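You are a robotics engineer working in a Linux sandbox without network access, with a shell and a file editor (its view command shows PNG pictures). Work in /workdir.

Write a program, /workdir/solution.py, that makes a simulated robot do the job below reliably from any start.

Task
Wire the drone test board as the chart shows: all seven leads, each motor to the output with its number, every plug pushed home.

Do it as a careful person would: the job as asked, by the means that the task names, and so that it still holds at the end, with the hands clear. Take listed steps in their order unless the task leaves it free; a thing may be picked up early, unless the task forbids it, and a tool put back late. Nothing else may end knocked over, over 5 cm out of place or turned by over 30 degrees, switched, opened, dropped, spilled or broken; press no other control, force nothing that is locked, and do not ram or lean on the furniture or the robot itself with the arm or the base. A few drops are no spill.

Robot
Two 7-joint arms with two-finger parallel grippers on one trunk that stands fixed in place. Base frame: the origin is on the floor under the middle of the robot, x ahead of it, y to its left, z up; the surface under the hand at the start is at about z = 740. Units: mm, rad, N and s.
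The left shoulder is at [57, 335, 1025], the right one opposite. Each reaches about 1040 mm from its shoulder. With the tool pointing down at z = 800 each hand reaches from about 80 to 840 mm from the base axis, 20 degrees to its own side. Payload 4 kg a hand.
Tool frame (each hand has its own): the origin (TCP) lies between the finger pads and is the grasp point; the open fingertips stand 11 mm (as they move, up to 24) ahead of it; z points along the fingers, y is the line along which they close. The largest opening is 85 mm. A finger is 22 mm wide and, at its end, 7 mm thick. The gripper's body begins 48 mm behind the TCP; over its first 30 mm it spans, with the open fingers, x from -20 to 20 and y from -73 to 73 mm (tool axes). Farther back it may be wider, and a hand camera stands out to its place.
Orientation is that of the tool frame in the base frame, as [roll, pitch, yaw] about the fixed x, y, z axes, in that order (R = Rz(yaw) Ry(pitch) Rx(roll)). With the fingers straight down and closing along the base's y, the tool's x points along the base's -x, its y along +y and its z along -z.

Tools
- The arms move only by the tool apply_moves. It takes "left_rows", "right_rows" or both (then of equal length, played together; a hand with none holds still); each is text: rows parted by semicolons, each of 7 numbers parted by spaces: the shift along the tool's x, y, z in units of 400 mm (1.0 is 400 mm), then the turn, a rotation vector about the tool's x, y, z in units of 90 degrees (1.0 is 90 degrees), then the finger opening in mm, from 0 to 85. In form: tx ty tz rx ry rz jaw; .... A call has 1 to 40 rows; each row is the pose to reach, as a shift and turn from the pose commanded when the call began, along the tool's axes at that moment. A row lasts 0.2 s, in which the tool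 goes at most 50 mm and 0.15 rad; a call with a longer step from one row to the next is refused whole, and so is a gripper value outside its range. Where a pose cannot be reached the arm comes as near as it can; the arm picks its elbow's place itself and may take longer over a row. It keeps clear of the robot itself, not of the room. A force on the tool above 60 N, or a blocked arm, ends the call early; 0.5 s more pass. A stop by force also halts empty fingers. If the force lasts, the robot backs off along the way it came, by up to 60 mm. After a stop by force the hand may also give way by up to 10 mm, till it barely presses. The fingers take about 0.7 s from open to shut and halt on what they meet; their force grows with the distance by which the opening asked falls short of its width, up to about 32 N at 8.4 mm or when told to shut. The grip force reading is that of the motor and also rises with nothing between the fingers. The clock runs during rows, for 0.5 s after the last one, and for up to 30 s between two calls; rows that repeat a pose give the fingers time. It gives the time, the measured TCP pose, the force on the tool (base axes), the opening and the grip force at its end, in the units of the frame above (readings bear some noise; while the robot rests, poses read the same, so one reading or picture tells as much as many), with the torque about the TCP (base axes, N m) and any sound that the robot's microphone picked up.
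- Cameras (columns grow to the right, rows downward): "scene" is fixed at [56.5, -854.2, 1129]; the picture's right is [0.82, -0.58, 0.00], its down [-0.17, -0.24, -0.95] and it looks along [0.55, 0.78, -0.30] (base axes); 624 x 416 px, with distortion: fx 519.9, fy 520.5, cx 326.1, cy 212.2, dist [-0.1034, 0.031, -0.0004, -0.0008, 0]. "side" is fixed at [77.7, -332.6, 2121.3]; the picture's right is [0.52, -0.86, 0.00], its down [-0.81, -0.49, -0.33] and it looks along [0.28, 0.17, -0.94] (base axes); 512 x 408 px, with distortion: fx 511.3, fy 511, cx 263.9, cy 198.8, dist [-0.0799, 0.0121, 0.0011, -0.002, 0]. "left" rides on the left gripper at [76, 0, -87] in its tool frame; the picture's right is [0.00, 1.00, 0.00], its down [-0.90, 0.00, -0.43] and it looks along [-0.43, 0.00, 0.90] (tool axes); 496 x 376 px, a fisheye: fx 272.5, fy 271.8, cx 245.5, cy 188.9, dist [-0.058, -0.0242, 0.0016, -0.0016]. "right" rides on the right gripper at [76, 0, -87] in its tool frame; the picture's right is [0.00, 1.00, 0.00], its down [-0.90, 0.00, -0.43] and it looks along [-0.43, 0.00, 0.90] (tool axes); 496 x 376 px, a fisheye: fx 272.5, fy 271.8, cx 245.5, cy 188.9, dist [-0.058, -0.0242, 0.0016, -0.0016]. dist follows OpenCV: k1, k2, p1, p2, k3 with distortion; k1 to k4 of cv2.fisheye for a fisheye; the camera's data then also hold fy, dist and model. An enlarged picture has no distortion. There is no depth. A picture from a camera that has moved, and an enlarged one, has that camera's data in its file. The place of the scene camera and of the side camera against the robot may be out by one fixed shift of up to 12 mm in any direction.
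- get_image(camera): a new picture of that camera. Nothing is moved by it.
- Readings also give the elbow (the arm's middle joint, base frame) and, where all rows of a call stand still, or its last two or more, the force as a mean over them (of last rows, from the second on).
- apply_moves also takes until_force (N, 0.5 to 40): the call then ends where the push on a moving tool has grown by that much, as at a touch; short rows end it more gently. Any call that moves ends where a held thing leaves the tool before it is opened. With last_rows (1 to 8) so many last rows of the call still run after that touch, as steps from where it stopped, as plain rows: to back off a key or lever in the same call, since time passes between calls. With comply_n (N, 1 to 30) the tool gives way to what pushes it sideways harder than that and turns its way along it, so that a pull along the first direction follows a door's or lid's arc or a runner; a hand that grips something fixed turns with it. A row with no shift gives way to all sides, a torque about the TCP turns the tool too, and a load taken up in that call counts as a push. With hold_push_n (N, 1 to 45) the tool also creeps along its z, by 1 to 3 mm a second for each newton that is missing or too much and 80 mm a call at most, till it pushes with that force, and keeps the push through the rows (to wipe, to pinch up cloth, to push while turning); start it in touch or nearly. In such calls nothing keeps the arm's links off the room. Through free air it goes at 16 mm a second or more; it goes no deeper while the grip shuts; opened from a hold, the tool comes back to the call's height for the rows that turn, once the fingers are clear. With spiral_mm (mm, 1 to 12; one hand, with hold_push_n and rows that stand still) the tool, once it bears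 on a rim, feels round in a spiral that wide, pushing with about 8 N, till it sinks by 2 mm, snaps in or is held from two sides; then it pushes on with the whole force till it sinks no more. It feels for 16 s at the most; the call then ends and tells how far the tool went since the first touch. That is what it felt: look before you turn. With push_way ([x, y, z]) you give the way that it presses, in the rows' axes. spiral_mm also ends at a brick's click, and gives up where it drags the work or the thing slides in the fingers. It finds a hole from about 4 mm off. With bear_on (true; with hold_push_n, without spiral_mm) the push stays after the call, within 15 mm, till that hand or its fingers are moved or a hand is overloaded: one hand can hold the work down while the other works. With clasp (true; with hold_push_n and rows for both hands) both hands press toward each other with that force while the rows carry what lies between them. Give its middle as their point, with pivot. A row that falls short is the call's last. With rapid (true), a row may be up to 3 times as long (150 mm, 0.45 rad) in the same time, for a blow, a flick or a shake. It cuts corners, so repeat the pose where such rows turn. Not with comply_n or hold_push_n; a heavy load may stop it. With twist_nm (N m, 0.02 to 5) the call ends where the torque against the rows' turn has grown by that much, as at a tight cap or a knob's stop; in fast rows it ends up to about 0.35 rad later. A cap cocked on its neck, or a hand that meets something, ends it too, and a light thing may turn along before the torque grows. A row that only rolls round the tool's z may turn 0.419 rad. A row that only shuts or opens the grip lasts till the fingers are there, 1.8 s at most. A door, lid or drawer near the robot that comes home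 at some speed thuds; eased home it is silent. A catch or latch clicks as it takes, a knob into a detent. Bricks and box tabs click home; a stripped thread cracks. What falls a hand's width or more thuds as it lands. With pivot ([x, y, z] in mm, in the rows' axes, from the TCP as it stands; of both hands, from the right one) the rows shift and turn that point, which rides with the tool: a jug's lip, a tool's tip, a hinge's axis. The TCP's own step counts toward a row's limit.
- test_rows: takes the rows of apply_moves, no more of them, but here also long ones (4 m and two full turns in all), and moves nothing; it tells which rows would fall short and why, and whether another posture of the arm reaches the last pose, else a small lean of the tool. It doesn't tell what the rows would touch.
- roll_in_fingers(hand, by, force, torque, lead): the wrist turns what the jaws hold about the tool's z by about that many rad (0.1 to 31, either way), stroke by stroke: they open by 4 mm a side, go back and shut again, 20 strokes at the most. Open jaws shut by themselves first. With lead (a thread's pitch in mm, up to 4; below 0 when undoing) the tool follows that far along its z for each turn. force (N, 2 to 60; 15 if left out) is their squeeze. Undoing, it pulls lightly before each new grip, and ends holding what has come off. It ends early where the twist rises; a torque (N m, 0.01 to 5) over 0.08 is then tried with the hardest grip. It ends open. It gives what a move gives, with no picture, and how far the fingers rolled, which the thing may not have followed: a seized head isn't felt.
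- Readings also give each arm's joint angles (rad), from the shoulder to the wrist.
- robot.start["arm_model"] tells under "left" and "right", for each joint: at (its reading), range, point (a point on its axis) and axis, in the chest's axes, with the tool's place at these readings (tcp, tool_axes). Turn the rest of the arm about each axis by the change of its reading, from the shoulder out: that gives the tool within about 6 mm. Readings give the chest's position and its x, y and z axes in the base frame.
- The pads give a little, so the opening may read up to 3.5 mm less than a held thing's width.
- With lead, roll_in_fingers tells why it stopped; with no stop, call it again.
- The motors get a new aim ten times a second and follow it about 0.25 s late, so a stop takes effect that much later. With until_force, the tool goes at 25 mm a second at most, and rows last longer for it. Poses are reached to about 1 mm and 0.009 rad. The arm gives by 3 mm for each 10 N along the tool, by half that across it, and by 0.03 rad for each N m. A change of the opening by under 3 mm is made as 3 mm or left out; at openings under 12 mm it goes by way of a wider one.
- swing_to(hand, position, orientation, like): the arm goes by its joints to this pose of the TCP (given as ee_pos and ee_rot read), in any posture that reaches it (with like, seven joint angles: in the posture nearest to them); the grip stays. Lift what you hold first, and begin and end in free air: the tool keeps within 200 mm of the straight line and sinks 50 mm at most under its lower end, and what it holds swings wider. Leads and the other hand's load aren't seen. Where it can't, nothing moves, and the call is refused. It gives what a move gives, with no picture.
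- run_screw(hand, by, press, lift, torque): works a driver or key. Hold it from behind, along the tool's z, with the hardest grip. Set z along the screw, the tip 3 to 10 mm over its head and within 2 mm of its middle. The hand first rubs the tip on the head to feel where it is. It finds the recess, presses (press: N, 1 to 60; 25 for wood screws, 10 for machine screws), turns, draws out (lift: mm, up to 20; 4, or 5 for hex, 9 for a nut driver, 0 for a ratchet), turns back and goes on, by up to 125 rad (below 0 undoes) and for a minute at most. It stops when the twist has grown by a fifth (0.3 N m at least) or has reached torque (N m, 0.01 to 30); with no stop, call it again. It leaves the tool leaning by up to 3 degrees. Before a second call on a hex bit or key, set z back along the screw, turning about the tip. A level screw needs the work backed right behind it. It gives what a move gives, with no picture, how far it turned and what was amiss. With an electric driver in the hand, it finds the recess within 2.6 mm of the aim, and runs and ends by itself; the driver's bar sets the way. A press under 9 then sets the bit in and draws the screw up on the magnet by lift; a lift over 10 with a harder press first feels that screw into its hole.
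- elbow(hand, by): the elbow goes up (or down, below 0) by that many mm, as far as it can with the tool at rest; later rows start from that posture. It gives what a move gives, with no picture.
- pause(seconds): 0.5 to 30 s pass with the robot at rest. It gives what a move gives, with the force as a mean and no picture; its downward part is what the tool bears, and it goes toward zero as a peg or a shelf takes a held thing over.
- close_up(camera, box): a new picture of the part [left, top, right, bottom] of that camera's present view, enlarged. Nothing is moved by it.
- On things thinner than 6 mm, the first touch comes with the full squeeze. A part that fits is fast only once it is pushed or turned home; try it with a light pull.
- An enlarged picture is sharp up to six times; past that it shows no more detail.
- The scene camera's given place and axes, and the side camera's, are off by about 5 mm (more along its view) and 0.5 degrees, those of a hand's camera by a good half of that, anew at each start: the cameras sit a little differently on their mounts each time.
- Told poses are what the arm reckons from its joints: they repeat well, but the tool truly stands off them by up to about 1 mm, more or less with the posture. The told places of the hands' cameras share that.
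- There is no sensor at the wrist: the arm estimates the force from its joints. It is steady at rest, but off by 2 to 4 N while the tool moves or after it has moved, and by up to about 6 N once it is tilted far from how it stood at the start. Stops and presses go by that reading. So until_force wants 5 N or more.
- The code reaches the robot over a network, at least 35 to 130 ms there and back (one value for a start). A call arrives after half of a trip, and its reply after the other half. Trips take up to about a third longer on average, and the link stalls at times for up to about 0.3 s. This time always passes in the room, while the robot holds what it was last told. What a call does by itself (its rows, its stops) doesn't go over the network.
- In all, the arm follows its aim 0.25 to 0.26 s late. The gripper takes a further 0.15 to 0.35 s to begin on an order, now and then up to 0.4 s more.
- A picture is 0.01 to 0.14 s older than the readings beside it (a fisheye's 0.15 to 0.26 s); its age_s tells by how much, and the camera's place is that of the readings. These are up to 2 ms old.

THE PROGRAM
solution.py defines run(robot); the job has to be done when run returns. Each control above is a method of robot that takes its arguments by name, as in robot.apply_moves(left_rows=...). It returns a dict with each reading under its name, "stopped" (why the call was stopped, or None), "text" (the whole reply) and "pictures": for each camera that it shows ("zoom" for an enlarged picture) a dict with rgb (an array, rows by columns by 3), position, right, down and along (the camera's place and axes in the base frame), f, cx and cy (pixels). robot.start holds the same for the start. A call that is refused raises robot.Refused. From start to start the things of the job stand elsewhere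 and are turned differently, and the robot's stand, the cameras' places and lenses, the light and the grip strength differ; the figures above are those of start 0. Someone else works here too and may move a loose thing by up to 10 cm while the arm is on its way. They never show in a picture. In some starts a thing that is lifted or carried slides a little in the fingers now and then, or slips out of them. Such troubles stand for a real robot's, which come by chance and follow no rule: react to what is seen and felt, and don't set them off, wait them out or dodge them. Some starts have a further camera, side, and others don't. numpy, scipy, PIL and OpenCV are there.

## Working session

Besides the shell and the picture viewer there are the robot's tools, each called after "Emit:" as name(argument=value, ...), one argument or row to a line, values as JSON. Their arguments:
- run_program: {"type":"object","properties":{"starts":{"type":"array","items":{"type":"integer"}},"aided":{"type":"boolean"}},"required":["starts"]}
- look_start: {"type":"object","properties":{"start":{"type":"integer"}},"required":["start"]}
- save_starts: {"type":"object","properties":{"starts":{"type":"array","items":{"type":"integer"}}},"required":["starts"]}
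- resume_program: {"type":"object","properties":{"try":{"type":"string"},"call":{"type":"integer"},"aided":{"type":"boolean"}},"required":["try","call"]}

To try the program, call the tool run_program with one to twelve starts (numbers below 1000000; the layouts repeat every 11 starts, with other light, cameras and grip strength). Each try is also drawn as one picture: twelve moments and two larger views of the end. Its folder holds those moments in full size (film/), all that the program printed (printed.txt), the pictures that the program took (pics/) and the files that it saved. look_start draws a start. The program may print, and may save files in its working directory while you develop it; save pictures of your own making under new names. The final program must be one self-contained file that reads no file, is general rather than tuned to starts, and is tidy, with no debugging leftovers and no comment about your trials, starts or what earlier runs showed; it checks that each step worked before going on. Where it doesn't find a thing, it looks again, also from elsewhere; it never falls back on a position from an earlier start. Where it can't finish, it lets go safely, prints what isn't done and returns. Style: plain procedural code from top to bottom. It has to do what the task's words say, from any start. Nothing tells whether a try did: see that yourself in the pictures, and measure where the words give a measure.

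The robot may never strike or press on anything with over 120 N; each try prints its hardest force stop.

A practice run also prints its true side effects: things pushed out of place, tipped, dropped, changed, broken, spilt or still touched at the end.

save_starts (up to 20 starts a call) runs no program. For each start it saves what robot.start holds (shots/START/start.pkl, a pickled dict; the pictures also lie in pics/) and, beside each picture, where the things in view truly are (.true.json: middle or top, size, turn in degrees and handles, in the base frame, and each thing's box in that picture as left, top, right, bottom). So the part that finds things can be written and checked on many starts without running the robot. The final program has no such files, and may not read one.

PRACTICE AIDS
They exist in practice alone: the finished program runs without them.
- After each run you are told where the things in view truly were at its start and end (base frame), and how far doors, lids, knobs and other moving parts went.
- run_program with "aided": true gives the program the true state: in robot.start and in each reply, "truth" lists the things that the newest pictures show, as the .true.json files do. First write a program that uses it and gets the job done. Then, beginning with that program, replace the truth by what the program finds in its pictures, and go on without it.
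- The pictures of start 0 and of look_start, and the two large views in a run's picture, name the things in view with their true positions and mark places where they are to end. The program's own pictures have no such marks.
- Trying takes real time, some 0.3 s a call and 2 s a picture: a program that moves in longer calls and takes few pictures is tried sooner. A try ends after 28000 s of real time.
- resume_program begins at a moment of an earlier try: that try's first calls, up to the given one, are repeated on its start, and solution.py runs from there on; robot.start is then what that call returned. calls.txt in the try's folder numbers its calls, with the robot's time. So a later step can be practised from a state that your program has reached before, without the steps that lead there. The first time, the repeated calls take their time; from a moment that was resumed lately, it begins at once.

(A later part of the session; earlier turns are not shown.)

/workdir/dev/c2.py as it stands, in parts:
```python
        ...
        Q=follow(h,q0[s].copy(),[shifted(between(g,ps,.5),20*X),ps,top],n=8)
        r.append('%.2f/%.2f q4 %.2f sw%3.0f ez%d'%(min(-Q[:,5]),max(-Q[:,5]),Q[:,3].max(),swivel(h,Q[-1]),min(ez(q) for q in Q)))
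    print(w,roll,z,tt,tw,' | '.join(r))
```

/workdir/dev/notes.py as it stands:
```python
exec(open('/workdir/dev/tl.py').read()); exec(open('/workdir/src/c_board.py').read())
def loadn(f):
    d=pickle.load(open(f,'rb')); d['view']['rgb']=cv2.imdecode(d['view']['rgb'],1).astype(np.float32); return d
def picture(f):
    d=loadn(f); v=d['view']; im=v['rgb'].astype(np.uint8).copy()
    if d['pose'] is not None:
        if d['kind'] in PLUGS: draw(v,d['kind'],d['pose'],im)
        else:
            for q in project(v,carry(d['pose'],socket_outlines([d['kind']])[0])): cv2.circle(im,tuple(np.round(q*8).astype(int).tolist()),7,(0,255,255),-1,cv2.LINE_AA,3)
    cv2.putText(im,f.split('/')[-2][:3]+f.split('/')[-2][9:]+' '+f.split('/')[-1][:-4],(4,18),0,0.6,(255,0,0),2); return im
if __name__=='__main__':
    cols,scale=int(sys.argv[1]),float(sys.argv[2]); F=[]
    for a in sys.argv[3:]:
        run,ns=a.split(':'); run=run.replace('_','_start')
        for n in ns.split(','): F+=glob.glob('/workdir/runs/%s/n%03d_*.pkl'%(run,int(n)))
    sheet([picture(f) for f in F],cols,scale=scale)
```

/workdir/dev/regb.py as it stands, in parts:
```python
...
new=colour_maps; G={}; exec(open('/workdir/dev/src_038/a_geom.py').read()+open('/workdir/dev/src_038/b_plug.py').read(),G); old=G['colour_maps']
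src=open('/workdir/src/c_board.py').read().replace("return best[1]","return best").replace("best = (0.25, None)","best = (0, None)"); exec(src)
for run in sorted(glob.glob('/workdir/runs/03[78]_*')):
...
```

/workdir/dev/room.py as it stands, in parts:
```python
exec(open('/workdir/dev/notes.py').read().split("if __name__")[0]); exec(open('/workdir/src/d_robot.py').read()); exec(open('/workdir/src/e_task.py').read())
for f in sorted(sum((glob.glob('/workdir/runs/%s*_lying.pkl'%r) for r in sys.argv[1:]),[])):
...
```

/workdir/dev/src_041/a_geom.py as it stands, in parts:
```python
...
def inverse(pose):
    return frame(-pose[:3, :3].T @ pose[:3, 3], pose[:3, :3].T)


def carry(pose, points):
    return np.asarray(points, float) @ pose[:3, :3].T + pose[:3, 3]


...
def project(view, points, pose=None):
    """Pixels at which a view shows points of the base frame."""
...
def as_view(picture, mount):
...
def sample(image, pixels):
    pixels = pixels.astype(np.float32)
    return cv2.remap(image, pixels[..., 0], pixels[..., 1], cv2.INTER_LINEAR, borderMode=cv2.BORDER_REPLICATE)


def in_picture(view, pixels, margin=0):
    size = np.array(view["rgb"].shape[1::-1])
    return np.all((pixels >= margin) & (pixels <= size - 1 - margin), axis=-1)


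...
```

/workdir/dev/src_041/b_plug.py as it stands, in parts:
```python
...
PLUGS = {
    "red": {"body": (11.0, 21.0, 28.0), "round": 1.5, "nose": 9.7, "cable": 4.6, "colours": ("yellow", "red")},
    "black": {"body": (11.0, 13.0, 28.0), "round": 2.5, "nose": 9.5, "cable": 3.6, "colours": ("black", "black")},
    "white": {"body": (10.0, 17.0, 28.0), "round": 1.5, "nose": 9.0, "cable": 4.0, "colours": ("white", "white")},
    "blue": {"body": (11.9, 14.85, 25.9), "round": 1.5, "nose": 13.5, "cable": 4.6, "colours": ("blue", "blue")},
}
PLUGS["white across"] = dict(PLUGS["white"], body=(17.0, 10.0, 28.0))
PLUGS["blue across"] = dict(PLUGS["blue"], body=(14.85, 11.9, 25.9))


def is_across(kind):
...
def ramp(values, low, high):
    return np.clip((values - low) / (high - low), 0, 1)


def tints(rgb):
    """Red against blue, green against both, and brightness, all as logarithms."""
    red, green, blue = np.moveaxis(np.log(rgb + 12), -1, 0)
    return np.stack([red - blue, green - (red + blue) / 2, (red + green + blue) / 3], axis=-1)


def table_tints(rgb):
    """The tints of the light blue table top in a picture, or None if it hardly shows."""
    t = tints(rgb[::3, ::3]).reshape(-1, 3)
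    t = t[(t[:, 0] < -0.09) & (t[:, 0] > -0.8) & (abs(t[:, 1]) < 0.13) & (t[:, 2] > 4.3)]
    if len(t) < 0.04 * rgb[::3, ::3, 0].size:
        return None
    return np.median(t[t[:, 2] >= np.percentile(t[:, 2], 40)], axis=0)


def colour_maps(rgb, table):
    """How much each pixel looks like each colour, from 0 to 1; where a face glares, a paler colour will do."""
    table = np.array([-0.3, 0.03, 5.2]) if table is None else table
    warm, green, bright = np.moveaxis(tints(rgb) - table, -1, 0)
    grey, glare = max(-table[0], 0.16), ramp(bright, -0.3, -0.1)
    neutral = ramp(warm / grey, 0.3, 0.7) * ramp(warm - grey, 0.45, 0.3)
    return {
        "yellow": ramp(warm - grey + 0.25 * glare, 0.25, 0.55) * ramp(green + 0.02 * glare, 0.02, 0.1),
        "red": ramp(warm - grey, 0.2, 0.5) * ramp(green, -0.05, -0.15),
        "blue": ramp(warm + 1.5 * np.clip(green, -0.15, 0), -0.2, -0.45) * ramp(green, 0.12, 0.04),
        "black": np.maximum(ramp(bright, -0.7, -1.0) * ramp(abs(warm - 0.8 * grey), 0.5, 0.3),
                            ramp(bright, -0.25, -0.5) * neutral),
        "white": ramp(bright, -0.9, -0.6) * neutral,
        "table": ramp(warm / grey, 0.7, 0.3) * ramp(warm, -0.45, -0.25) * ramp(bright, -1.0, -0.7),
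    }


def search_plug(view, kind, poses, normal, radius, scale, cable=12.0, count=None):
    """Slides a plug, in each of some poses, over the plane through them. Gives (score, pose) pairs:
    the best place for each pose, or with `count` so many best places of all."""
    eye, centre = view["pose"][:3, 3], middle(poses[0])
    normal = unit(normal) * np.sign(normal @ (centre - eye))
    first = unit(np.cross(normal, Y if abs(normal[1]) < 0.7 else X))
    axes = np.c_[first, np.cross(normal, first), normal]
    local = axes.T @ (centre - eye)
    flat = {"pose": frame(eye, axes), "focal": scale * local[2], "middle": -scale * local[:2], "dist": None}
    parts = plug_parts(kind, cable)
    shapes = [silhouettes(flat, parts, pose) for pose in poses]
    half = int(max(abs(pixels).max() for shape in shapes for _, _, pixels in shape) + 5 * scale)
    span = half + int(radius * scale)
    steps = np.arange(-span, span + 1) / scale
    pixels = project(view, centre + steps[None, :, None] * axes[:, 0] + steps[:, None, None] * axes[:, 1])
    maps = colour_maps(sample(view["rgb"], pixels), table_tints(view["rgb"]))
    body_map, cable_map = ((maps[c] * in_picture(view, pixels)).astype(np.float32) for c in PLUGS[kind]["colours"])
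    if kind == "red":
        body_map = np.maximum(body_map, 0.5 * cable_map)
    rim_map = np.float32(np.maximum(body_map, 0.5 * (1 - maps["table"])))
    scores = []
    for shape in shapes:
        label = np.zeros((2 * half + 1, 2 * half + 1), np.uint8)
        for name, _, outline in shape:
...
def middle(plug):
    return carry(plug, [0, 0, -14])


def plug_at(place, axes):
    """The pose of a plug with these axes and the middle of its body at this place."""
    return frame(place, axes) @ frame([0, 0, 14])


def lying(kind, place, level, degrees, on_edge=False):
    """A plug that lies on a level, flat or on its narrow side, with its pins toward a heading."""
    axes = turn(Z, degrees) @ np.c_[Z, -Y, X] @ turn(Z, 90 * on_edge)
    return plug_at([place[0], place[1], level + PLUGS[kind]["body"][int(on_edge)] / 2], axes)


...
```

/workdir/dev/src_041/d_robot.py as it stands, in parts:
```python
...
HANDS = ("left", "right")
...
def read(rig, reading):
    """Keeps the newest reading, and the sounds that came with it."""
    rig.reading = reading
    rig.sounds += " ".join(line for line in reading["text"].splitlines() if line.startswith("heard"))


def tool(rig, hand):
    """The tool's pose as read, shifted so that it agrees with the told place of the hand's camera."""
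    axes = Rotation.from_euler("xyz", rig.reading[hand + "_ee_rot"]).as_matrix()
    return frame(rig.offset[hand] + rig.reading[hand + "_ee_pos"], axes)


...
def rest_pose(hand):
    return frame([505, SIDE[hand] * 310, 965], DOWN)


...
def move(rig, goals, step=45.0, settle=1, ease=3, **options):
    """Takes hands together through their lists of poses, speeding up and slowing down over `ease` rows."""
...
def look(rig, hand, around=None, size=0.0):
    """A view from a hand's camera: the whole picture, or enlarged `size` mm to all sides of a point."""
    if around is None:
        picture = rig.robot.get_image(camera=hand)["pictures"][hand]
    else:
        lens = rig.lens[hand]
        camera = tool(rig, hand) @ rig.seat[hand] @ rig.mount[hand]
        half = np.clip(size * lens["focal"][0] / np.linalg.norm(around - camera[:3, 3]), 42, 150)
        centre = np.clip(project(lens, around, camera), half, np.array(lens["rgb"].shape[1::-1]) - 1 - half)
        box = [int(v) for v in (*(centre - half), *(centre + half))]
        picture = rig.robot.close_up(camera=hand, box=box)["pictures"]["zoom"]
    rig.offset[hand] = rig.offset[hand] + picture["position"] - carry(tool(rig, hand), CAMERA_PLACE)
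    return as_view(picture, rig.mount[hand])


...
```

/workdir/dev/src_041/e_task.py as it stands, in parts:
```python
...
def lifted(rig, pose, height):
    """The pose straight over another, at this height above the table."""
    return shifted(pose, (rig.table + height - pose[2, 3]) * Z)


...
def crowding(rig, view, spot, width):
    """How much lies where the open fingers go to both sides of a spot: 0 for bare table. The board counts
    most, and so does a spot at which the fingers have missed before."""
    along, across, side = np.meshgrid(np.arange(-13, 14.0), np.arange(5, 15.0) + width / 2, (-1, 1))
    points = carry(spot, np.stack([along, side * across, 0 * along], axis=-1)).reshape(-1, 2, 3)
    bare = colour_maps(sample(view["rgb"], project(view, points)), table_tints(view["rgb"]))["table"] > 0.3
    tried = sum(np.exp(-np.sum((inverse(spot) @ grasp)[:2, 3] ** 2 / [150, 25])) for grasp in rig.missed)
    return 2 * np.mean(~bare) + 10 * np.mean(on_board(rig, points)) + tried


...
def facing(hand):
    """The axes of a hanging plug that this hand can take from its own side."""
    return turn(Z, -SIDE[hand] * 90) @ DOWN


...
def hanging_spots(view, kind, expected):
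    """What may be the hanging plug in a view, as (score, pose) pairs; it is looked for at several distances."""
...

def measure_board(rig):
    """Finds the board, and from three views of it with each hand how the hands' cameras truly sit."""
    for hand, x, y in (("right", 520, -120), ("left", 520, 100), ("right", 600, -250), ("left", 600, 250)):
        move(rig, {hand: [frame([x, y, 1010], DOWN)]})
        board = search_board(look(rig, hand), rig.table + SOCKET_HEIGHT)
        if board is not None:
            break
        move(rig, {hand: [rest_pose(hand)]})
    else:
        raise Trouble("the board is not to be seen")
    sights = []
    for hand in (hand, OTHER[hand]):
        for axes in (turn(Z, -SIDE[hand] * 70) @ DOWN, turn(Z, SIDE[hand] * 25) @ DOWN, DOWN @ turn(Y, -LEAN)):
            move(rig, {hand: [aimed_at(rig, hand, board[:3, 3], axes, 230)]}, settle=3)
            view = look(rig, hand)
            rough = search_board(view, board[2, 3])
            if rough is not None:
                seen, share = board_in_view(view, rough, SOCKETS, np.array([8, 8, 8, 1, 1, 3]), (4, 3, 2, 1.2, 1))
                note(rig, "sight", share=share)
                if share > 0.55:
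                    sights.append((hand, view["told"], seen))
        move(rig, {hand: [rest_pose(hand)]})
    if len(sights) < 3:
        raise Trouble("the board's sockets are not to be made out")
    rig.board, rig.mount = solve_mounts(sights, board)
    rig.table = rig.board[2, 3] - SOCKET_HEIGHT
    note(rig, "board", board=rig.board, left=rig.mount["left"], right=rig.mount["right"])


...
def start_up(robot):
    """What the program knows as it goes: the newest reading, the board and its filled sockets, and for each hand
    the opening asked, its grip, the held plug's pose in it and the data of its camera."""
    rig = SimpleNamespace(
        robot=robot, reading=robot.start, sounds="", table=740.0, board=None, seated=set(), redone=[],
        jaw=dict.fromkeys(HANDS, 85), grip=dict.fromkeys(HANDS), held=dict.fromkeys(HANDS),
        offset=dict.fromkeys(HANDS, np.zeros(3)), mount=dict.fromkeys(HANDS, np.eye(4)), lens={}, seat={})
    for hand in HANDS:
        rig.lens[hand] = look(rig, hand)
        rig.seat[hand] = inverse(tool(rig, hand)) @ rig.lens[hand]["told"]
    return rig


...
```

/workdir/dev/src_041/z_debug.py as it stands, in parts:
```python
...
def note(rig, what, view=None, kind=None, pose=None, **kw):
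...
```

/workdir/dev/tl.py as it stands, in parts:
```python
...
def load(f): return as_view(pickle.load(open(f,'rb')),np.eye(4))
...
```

View /workdir/v/a.png

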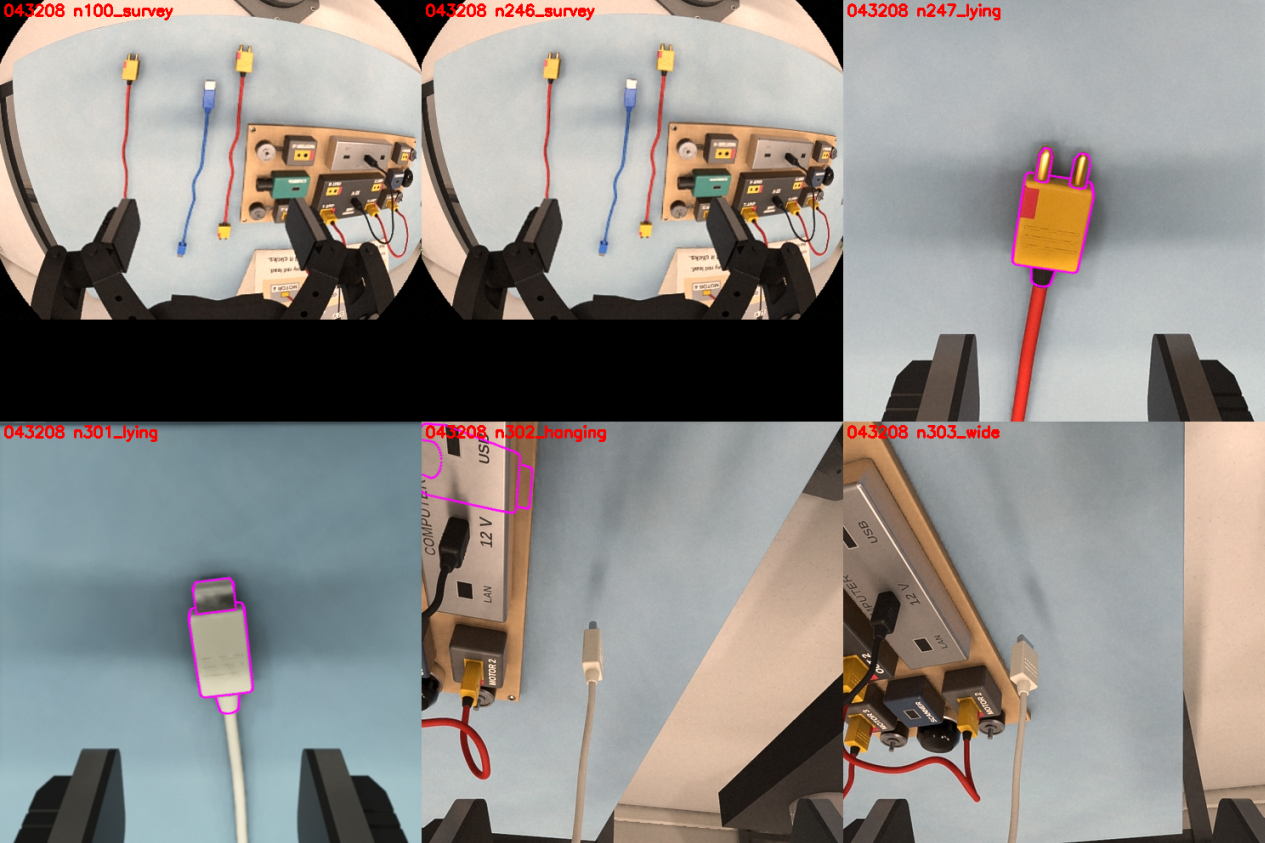

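```bash
cd /workdir; cat dev/tl.py | head -30; cat > dev/tint.py <<'E'
exec(open('/workdir/dev/notes.py').read().split("if __name__")[0])
np.set_printoptions(precision=2,suppress=True,linewidth=200)
for n,pts in ((100,[(350,100),(280,60),(100,150),(155,78),(287,70)]),(247,[(100,100),(100,250),(400,400),(245,270)]),(302,[(300,100),(200,400),(150,200),(201,285)]),(303,[(300,100),(300,400),(212,285)])):
    f=glob.glob('runs/043_start208/n%03d_*.pkl'%n)[0]; v=loadn(f)['view']; r=v['rgb']; t=tints(cv2.blur(r,(5,5)))
    print(n,r.shape,table_tints(r),[t[y,x] for x,y in pts])
E
python3 dev/tint.py
```

```text
import pickle,glob,json,sys,time
TABLE=740.0
exec(open('/workdir/src/a_geom.py').read()); exec(open('/workdir/src/b_plug.py').read())
np.set_printoptions(precision=2,suppress=True,linewidth=160)
def load(f): return as_view(pickle.load(open(f,'rb')),np.eye(4))
def draw(view,kind,pose,im=None,col=(255,0,255)):
    im=view['rgb'].astype(np.uint8).copy() if im is None else im
    P,T=plug_outline(view,kind,pose)
    for q in project(view,carry(pose,P)): cv2.circle(im,tuple(np.round(q*8).astype(int).tolist()),7,col,-1,cv2.LINE_AA,3)
    return im
def sheet(ims,cols,name='/workdir/v/a.png',scale=1):
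    h=max(i.shape[0] for i in ims); w=max(i.shape[1] for i in ims); rows=-(-len(ims)//cols); o=np.zeros((rows*h,cols*w,3),np.uint8)
    for k,i in enumerate(ims): o[k//cols*h:k//cols*h+i.shape[0],k%cols*w:k%cols*w+i.shape[1]]=i
    cv2.imwrite(name,cv2.resize(o,None,fx=scale,fy=scale,interpolation=cv2.INTER_AREA)[:,:,::-1])
def mid(p): return carry(p,[0,0,-14])
100 (376, 496, 3) None [array([0.01, 0.02, 5.36], dtype=float32), array([ 0.52, -0.01,  5.12], dtype=float32), array([0.03, 0.01, 5.41], dtype=float32), array([0.78, 0.24, 5.27], dtype=float32), array([0.73, 0.25, 5.3 ], dtype=float32)]
247 (496, 496, 3) None [array([-0.03,  0.  ,  5.27], dtype=float32), array([-0.05,  0.01,  5.12], dtype=float32), array([ 0.14, -0.02,  4.53], dtype=float32), array([1.68, 0.46, 4.71], dtype=float32)]
302 (496, 496, 3) None [array([-0.02,  0.01,  5.15], dtype=float32), array([-0.04,  0.01,  5.25], dtype=float32), array([-0.04,  0.02,  5.1 ], dtype=float32), array([0.32, 0.01, 5.39], dtype=float32)]
303 (496, 496, 3) None [array([-0.02,  0.01,  5.08], dtype=float32), array([-0.03,  0.01,  5.26], dtype=float32), array([0.28, 0.01, 5.16], dtype=float32)]
```

```bash
cd /workdir; ls -d runs/03[6-9]_* runs/04[03]_* | wc -l; ls runs/03[6-9]_*/n*_closer.pkl | wc -l; cat > dev/tint2.py <<'E'
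exec(open('/workdir/dev/notes.py').read().split("if __name__")[0])
def geo_table(v):
    xs,ys=np.meshgrid(np.arange(400,850,6.),np.arange(-550,451,6.)); P=np.dstack([xs,ys,0*xs+740]).reshape(-1,3)
    P=P[~((P[:,0]>500)&(abs(P[:,1]+50)<230))]
    u=project(v,P); u=u[in_picture(v,u,2)&(carry(inverse(v['pose']),P)[:,2]>0)]
    if len(u)<30: return None
    t=tints(sample(v['rgb'],u[None]))[0]; t=t[t[:,2]>=np.percentile(t[:,2],40)]
    return np.median(t,axis=0)
R=[]
for d in sorted(glob.glob('runs/03[6-9]_*')+glob.glob('runs/04[03]_*')):
    for f in sorted(glob.glob(d+'/n*_closer.pkl')+glob.glob(d+'/n*_lying.pkl'))[:60]:
        n=loadn(f); v=n['view']; p=n['pose']
        if p is None or n['kw'].get('share',1)<0.6 or max(n['kw'].get('merits',[1]),default=0)<0.7: continue
        T=geo_table(v)
        if T is None: continue
        k=n['kind']; e=carry(inverse(p),v['pose'][:3,3]); s=np.sign(e[0])*PLUGS[k]['body'][0]/2
        a,b=np.meshgrid(np.linspace(-3,3,5),np.linspace(-22,-6,7))
        c=np.median(tints(sample(v['rgb'],project(v,carry(p,np.dstack([0*a+s,a,b]))))).reshape(-1,3),axis=0)
        lying_='lying' in f
        hand=('left' if v['pose'][1,3]>-50 else 'right') if lying_ else ('left' if v['pose'][1,3]>0 else 'right')
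        old=table_tints(v['rgb'])
        R.append((d[5:8]+d[14:],hand,k.split()[0],lying_,T,c,old,f))
pickle.dump(R,open('dev/tints.pkl','wb'))
E
python3 dev/tint2.py; python3 - <<'E'
import pickle,numpy as np
np.set_printoptions(precision=2,suppress=True,linewidth=200)
R=pickle.load(open('/workdir/dev/tints.pkl','rb'))
C={}
for r in R: C.setdefault((r[0],r[1]),[]).append(r[4])
M=np.array([np.median(v,axis=0) for v in C.values()]); print(len(M),'warm',np.percentile(M[:,0],[0,2,10,50,90,98,100]),'green',np.percentile(M[:,1],[0,2,50,98,100]),'bright',np.percentile(M[:,2],[0,2,50,98,100]))
print('within camera sd',np.median([np.std(v,axis=0) for v in C.values()],axis=0),np.max([np.ptp(v,axis=0) for v in C.values()],axis=0))
print(sorted([(round(float(np.median(v,axis=0)[0]),2),k) for k,v in C.items()])[-8:])
for k in ('white','red','blue','black'):
  for ly in (True,False):
    S=[r for r in R if r[2]==k and r[3]==ly]; T=np.array([np.median(C[r[0],r[1]],axis=0) for r in S]); D=np.array([r[5]-r[4] for r in S])
    print(k,'lying' if ly else 'hang',len(S),'d warm',np.percentile(D[:,0],[0,5,50,95,100]),'slope %.2f'%np.polyfit(T[:,0],D[:,0],1)[0],'d green',np.percentile(D[:,1],[0,50,100]),'d bright',np.percentile(D[:,2],[0,50,100]))
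print('None',[(r[0],r[1]) for r in R if r[6] is None][:30])
E
```

```text
59
594
118 warm [-0.48 -0.42 -0.38 -0.29 -0.22 -0.18 -0.04] green [0.   0.   0.03 0.05 0.06] bright [4.92 4.98 5.18 5.34 5.37]
within camera sd [0.01 0.   0.06] [0.13 0.05 0.49]
[(-0.2, ('036110', 'right')), (-0.2, ('037126', 'right')), (-0.2, ('040155', 'left')), (-0.2, ('043208', 'left')), (-0.19, ('038133', 'left')), (-0.18, ('038135', 'right')), (-0.15, ('040153', 'left')), (-0.04, ('043208', 'right'))]
white lying 68 d warm [0.32 0.34 0.37 0.4  0.41] slope -0.06 d green [-0.01  0.    0.01] d bright [-0.16  0.01  0.11]
white hang 127 d warm [0.2  0.23 0.3  0.35 0.37] slope -0.12 d green [-0.02  0.    0.02] d bright [-0.5  -0.29 -0.01]
red lying 317 d warm [0.92 1.58 1.66 1.72 1.77] slope -0.12 d green [-0.34  0.42  0.46] d bright [-0.86 -0.5  -0.13]
red hang 500 d warm [1.01 1.11 1.27 1.4  1.56] slope -0.28 d green [0.18 0.26 0.37] d bright [-0.91 -0.75 -0.28]
blue lying 67 d warm [-0.99 -0.95 -0.9  -0.84 -0.78] slope 0.09 d green [-0.14 -0.12 -0.09] d bright [-0.92 -0.72 -0.57]
blue hang 121 d warm [-0.98 -0.95 -0.85 -0.74 -0.72] slope 0.19 d green [-0.17 -0.13 -0.11] d bright [-1.15 -0.94 -0.66]
black lying 75 d warm [0.28 0.29 0.33 0.36 0.44] slope -0.01 d green [-0.07 -0.02 -0.01] d bright [-1.66 -1.53 -1.2 ]
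black hang 125 d warm [-0.01  0.03  0.1   0.18  0.26] slope -0.02 d green [-0.03 -0.02  0.  ] d bright [-1.73 -1.65 -1.38]
None [('043208', 'right'), ('043208', 'right'), ('043208', 'right'), ('043208', 'right'), ('043208', 'right'), ('043208', 'right'), ('043208', 'right'), ('043208', 'right'), ('043208', 'right'), ('043208', 'right'), ('043208', 'right'), ('043208', 'right'), ('043208', 'right'), ('043208', 'right'), ('043208', 'right'), ('043208', 'right'), ('043208', 'right'), ('043208', 'right'), ('043208', 'right'), ('043208', 'right'), ('043208', 'right'), ('043208', 'right'), ('043208', 'right'), ('043208', 'right'), ('043208', 'right'), ('043208', 'right'), ('043208', 'right')]
```

```bash
cd /workdir; python3 - <<'E'
def sub(p,a,b):
    p='src/'+p; s=open(p).read(); assert s.count(a)==1,(p,a,s.count(a)); open(p,'w').write(s.replace(a,b))
A,B,C,D,T='a_geom.py','b_plug.py','c_board.py','d_robot.py','e_task.py'
s=open('src/'+B).read(); i=s.index('def table_tints'); j=s.index('    neutral = ramp(')
s=s[:i]+'''def lit_tints(some):
    """The typical tints of some pixels, leaving out the darker ones."""
    return np.median(some[some[:, 2] >= np.percentile(some[:, 2], 40)], axis=0)


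def table_tints(view):
    """The tints of the light blue table top in a view, from the pixels that are like it as that camera knows it."""
    every = tints(view["rgb"][::3, ::3]).reshape(-1, 3)
    warm, green, bright = (every - view["table"]).T
    like = (warm < 0.2) & (warm > -0.5) & (abs(green) < 0.12) & (bright > -0.9)
    return lit_tints(every[like]) if like.mean() > 0.04 else view["table"]


def colour_maps(view, pixels):
    """How much a view looks like each colour at these pixels, from 0 to 1, judged against the table top.
    Where a face glares, a paler colour will do."""
    warm, green, bright = np.moveaxis(tints(sample(view["rgb"], pixels)) - table_tints(view), -1, 0)
    glare = ramp(bright, -0.3, -0.1)
'''+s[j:]
i=s.index('    neutral = ramp('); j=s.index('def search_plug')
s=s[:i]+s[i:j].replace('grey','GREY')+s[j:]
open('src/'+B,'w').write(s)
sub(B,'''PLUGS["blue across"] = dict(PLUGS["blue"], body=(14.85, 11.9, 25.9))
''','''PLUGS["blue across"] = dict(PLUGS["blue"], body=(14.85, 11.9, 25.9))
GREY = 0.3  # how much warmer than the table top a colourless thing looks
''')
sub(B,'colour_maps(sample(view["rgb"], pixels), table_tints(view["rgb"]))','colour_maps(view, pixels)')
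sub(C,'colour_maps(sample(view["rgb"], pixels), table_tints(view["rgb"]))','colour_maps(view, pixels)')
sub(T,'colour_maps(sample(view["rgb"], project(view, points)), table_tints(view["rgb"]))','colour_maps(view, project(view, points))')
sub(D,'    return as_view(picture, rig.mount[hand])','    return dict(as_view(picture, rig.mount[hand]), table=rig.tints[hand])')
sub(T,'''def measure_board(rig):''','''def measure_tints(rig):
    """Learns how the table top looks to each hand's camera, whatever the cast of the light and of that camera."""
    move(rig, {hand: [rest_pose(hand)] for hand in HANDS})
    patch = np.mgrid[-90:151:4, -130:131:4, 0:1].reshape(3, 1, -1).T
    for hand in HANDS:
        view = look(rig, hand)
        pixels = project(view, patch + lifted(rig, tool(rig, hand), 0)[:3, 3])
        rig.tints[hand] = lit_tints(tints(sample(view["rgb"], pixels))[:, 0])
        note(rig, "tints", view, tints=rig.tints[hand])


def measure_board(rig):''')
sub(T,'''            measure_board(rig)
            break''','''            measure_tints(rig)
            measure_board(rig)
            break''')
sub(T,'''        offset=dict.fromkeys(HANDS, np.zeros(3)), mount=dict.fromkeys(HANDS, np.eye(4)), lens={}, seat={})''',
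'''        offset=dict.fromkeys(HANDS, np.zeros(3)), mount=dict.fromkeys(HANDS, np.eye(4)), tints=dict.fromkeys(HANDS),
        lens={}, seat={})''')
E
cat > dev/reg.py <<'E'
import sys,re,glob,pickle,types,numpy as np,cv2
def lib(d):
    m={}
    exec(''.join(open('%s/%s.py'%(d,n)).read() for n in ('a_geom','b_plug','c_board','d_robot','e_task')),m); return types.SimpleNamespace(**m)
O,N=lib('dev/src_041'),lib('src')
def loadn(f):
    d=pickle.load(open(f,'rb')); d['view']['rgb']=cv2.imdecode(d['view']['rgb'],1).astype(np.float32); return d
for run in sys.argv[1:]:
    d='runs/'+run.replace('_','_start'); F=sorted(glob.glob(d+'/n*.pkl')); pri={}; out={}
    for f in F[:2]:
        v=loadn(f)['view']; s=1 if v['pose'][1,3]>0 else -1
        patch=np.mgrid[-90:151:4,-130:131:4,0:1].reshape(3,1,-1).T
        pri[s]=N.lit_tints(N.tints(N.sample(v['rgb'],N.project(v,patch+[505,s*310,740])))[:,0])
    seen=set()
    for i,f in enumerate(F):
        nxt=[g for g in F[i+1:i+5] if ('lying' if 'survey' in f else 'closer') in g]
        if not nxt or not ('survey' in f or 'hanging' in f): continue
        n=loadn(nxt[0]); v=loadn(f)['view']; k=n['kind']
        if n['pose'] is None: continue
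        s=1 if v['pose'][1,3]>0 else -1; v['table']=pri[s]; P=N.middle(n['pose']); key=(k,s,'survey' in f)
        if key in seen or ('survey' in f and np.sign(P[1]+50)!=s): continue
        seen.add(key); r=[]
        for L in (O,N):
            if 'survey' in f:
                found=L.search_plug(v,k,[L.lying(k,v['pose'][:3,3]+80*L.X,740,a) for a in range(0,360,12)],L.Z,300,0.8,cable=22,count=10)
                r.append('%.2f'%max([a for a,p in found if np.linalg.norm(L.middle(p)-P)<12],default=0))
            else:
                e=L.plug_at([445,s*30,P[2]],L.facing('left' if s>0 else 'right')); sp=L.hanging_spots(v,k,e); u=L.project(v,P)
                near=lambda p:np.linalg.norm(L.project(v,L.middle(p))-u)<25
                r.append('%.2f/%.2f'%(max([a for a,p in sp if near(p)],default=0),max([a for a,p in sp if not near(p)],default=0)))
        out.setdefault('S' if 'survey' in f else 'H',[]).append('%s%s %s'%(k[:3],'LR'[s<0],'>'.join(r).replace('0.','.')))
    print(run,np.round(pri[1],2),np.round(pri[-1],2)); [print('  ',k,'; '.join(v)) for k,v in out.items()]
E
python3 - <<'E'
import pickle,numpy as np
R=pickle.load(open('/workdir/dev/tints.pkl','rb')); C={}
for r in R: C.setdefault((r[0],r[1]),[]).append(r[4])
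print(sorted([(round(float(np.median(v,axis=0)[0]),2),k) for k,v in C.items()])[:4])
E
time python3 dev/reg.py 043_208 040_153 038_130
```

```text
[(-0.48, ('036117', 'left')), (-0.44, ('039139', 'right')), (-0.43, ('039141', 'left')), (-0.41, ('038131', 'right'))]
043_208 [-0.14  0.05  5.39] [0.02 0.01 5.44]
   S blaL .42>.39; whiL .64>.57; redL .51>.45; bluR .00>.00; redR .20>.52
   H redR .20/.04>.70/.05; redL .54/.17>.54/.17; blaR .21/.06>.76/.18; blaL .81/.21>.81/.22
040_153 [-0.09  0.02  5.43] [-0.29  0.04  5.39]
   S redL .54>.49; blaL .43>.44; redR .46>.45; whiL .61>.39; bluR .83>.83
   H redR .69/.28>.69/.28; redL .43/.18>.43/.18; blaR .73/.19>.74/.20; blaL .83/.20>.81/.23; whiR .52/.25>.53/.22; whiL .79/.16>.82/.20; bluL .66/.21>.66/.21; bluR .57/.06>.57/.06
038_130 [-0.15  0.03  5.52] [-0.17  0.02  5.26]
   S redR .54>.43; blaL .23>.00; redL .33>.26; whiL .51>.00; bluR .70>.70
   H redL .63/.04>.63/.04; redR .48/.14>.48/.14; blaR .71/.17>.71/.18; blaL .66/.22>.44/.36; whiR .48/.21>.47/.27; whiL .79/.22>.77/.28; bluL .70/.19>.70/.19; bluR .56/.05>.58/.06
real	1m12.419s
user	1m11.047s
sys	0m0.761s
```

```bash
cd /workdir && wc -l src/*.py solution.py && diff -r dev/src_041 src
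```

```text
   141 src/a_geom.py
   283 src/b_plug.py
    98 src/c_board.py
   196 src/d_robot.py
   792 src/e_task.py
    59 src/z_debug.py
  1473 solution.py
  3042 total
diff -r dev/src_041/b_plug.py src/b_plug.py
14a15
> GREY = 0.3  # how much warmer than the table top a colourless thing looks
101,115c102,120
< def table_tints(rgb):
<     """The tints of the light blue table top in a picture, or None if it hardly shows."""
<     t = tints(rgb[::3, ::3]).reshape(-1, 3)
<     t = t[(t[:, 0] < -0.09) & (t[:, 0] > -0.8) & (abs(t[:, 1]) < 0.13) & (t[:, 2] > 4.3)]
<     if len(t) < 0.04 * rgb[::3, ::3, 0].size:
<         return None
<     return np.median(t[t[:, 2] >= np.percentile(t[:, 2], 40)], axis=0)
< 
< 
< def colour_maps(rgb, table):
<     """How much each pixel looks like each colour, from 0 to 1; where a face glares, a paler colour will do."""
<     table = np.array([-0.3, 0.03, 5.2]) if table is None else table
<     warm, green, bright = np.moveaxis(tints(rgb) - table, -1, 0)
<     grey, glare = max(-table[0], 0.16), ramp(bright, -0.3, -0.1)
<     neutral = ramp(warm / grey, 0.3, 0.7) * ramp(warm - grey, 0.45, 0.3)
---
> def lit_tints(some):
>     """The typical tints of some pixels, leaving out the darker ones."""
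>     return np.median(some[some[:, 2] >= np.percentile(some[:, 2], 40)], axis=0)
> 
> 
> def table_tints(view):
>     """The tints of the light blue table top in a view, from the pixels that are like it as that camera knows it."""
>     every = tints(view["rgb"][::3, ::3]).reshape(-1, 3)
>     warm, green, bright = (every - view["table"]).T
>     like = (warm < 0.2) & (warm > -0.5) & (abs(green) < 0.12) & (bright > -0.9)
>     return lit_tints(every[like]) if like.mean() > 0.04 else view["table"]
> 
> 
> def colour_maps(view, pixels):
>     """How much a view looks like each colour at these pixels, from 0 to 1, judged against the table top.
>     Where a face glares, a paler colour will do."""
>     warm, green, bright = np.moveaxis(tints(sample(view["rgb"], pixels)) - table_tints(view), -1, 0)
>     glare = ramp(bright, -0.3, -0.1)
>     neutral = ramp(warm / GREY, 0.3, 0.7) * ramp(warm - GREY, 0.45, 0.3)
117,118c122,123
<         "yellow": ramp(warm - grey + 0.25 * glare, 0.25, 0.55) * ramp(green + 0.02 * glare, 0.02, 0.1),
<         "red": ramp(warm - grey, 0.2, 0.5) * ramp(green, -0.05, -0.15),
---
>         "yellow": ramp(warm - GREY + 0.25 * glare, 0.25, 0.55) * ramp(green + 0.02 * glare, 0.02, 0.1),
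>         "red": ramp(warm - GREY, 0.2, 0.5) * ramp(green, -0.05, -0.15),
120c125
<         "black": np.maximum(ramp(bright, -0.7, -1.0) * ramp(abs(warm - 0.8 * grey), 0.5, 0.3),
---
>         "black": np.maximum(ramp(bright, -0.7, -1.0) * ramp(abs(warm - 0.8 * GREY), 0.5, 0.3),
123c128
<         "table": ramp(warm / grey, 0.7, 0.3) * ramp(warm, -0.45, -0.25) * ramp(bright, -1.0, -0.7),
---
>         "table": ramp(warm / GREY, 0.7, 0.3) * ramp(warm, -0.45, -0.25) * ramp(bright, -1.0, -0.7),
142c147
<     maps = colour_maps(sample(view["rgb"], pixels), table_tints(view["rgb"]))
---
>     maps = colour_maps(view, pixels)
diff -r dev/src_041/c_board.py src/c_board.py
50c50
<     maps = colour_maps(sample(view["rgb"], pixels), table_tints(view["rgb"]))
---
>     maps = colour_maps(view, pixels)
diff -r dev/src_041/d_robot.py src/d_robot.py
161c161
<     return as_view(picture, rig.mount[hand])
---
>     return dict(as_view(picture, rig.mount[hand]), table=rig.tints[hand])
diff -r dev/src_041/e_task.py src/e_task.py
55c55
<     bare = colour_maps(sample(view["rgb"], project(view, points)), table_tints(view["rgb"]))["table"] > 0.3
---
>     bare = colour_maps(view, project(view, points))["table"] > 0.3
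576a577,587
> def measure_tints(rig):
>     """Learns how the table top looks to each hand's camera, whatever the cast of the light and of that camera."""
>     move(rig, {hand: [rest_pose(hand)] for hand in HANDS})
>     patch = np.mgrid[-90:151:4, -130:131:4, 0:1].reshape(3, 1, -1).T
>     for hand in HANDS:
>         view = look(rig, hand)
>         pixels = project(view, patch + lifted(rig, tool(rig, hand), 0)[:3, 3])
>         rig.tints[hand] = lit_tints(tints(sample(view["rgb"], pixels))[:, 0])
>         note(rig, "tints", view, tints=rig.tints[hand])
> 
> 
751c762,763
<         offset=dict.fromkeys(HANDS, np.zeros(3)), mount=dict.fromkeys(HANDS, np.eye(4)), lens={}, seat={})
---
>         offset=dict.fromkeys(HANDS, np.zeros(3)), mount=dict.fromkeys(HANDS, np.eye(4)), tints=dict.fromkeys(HANDS),
>         lens={}, seat={})
763a776
>             measure_tints(rig)
```

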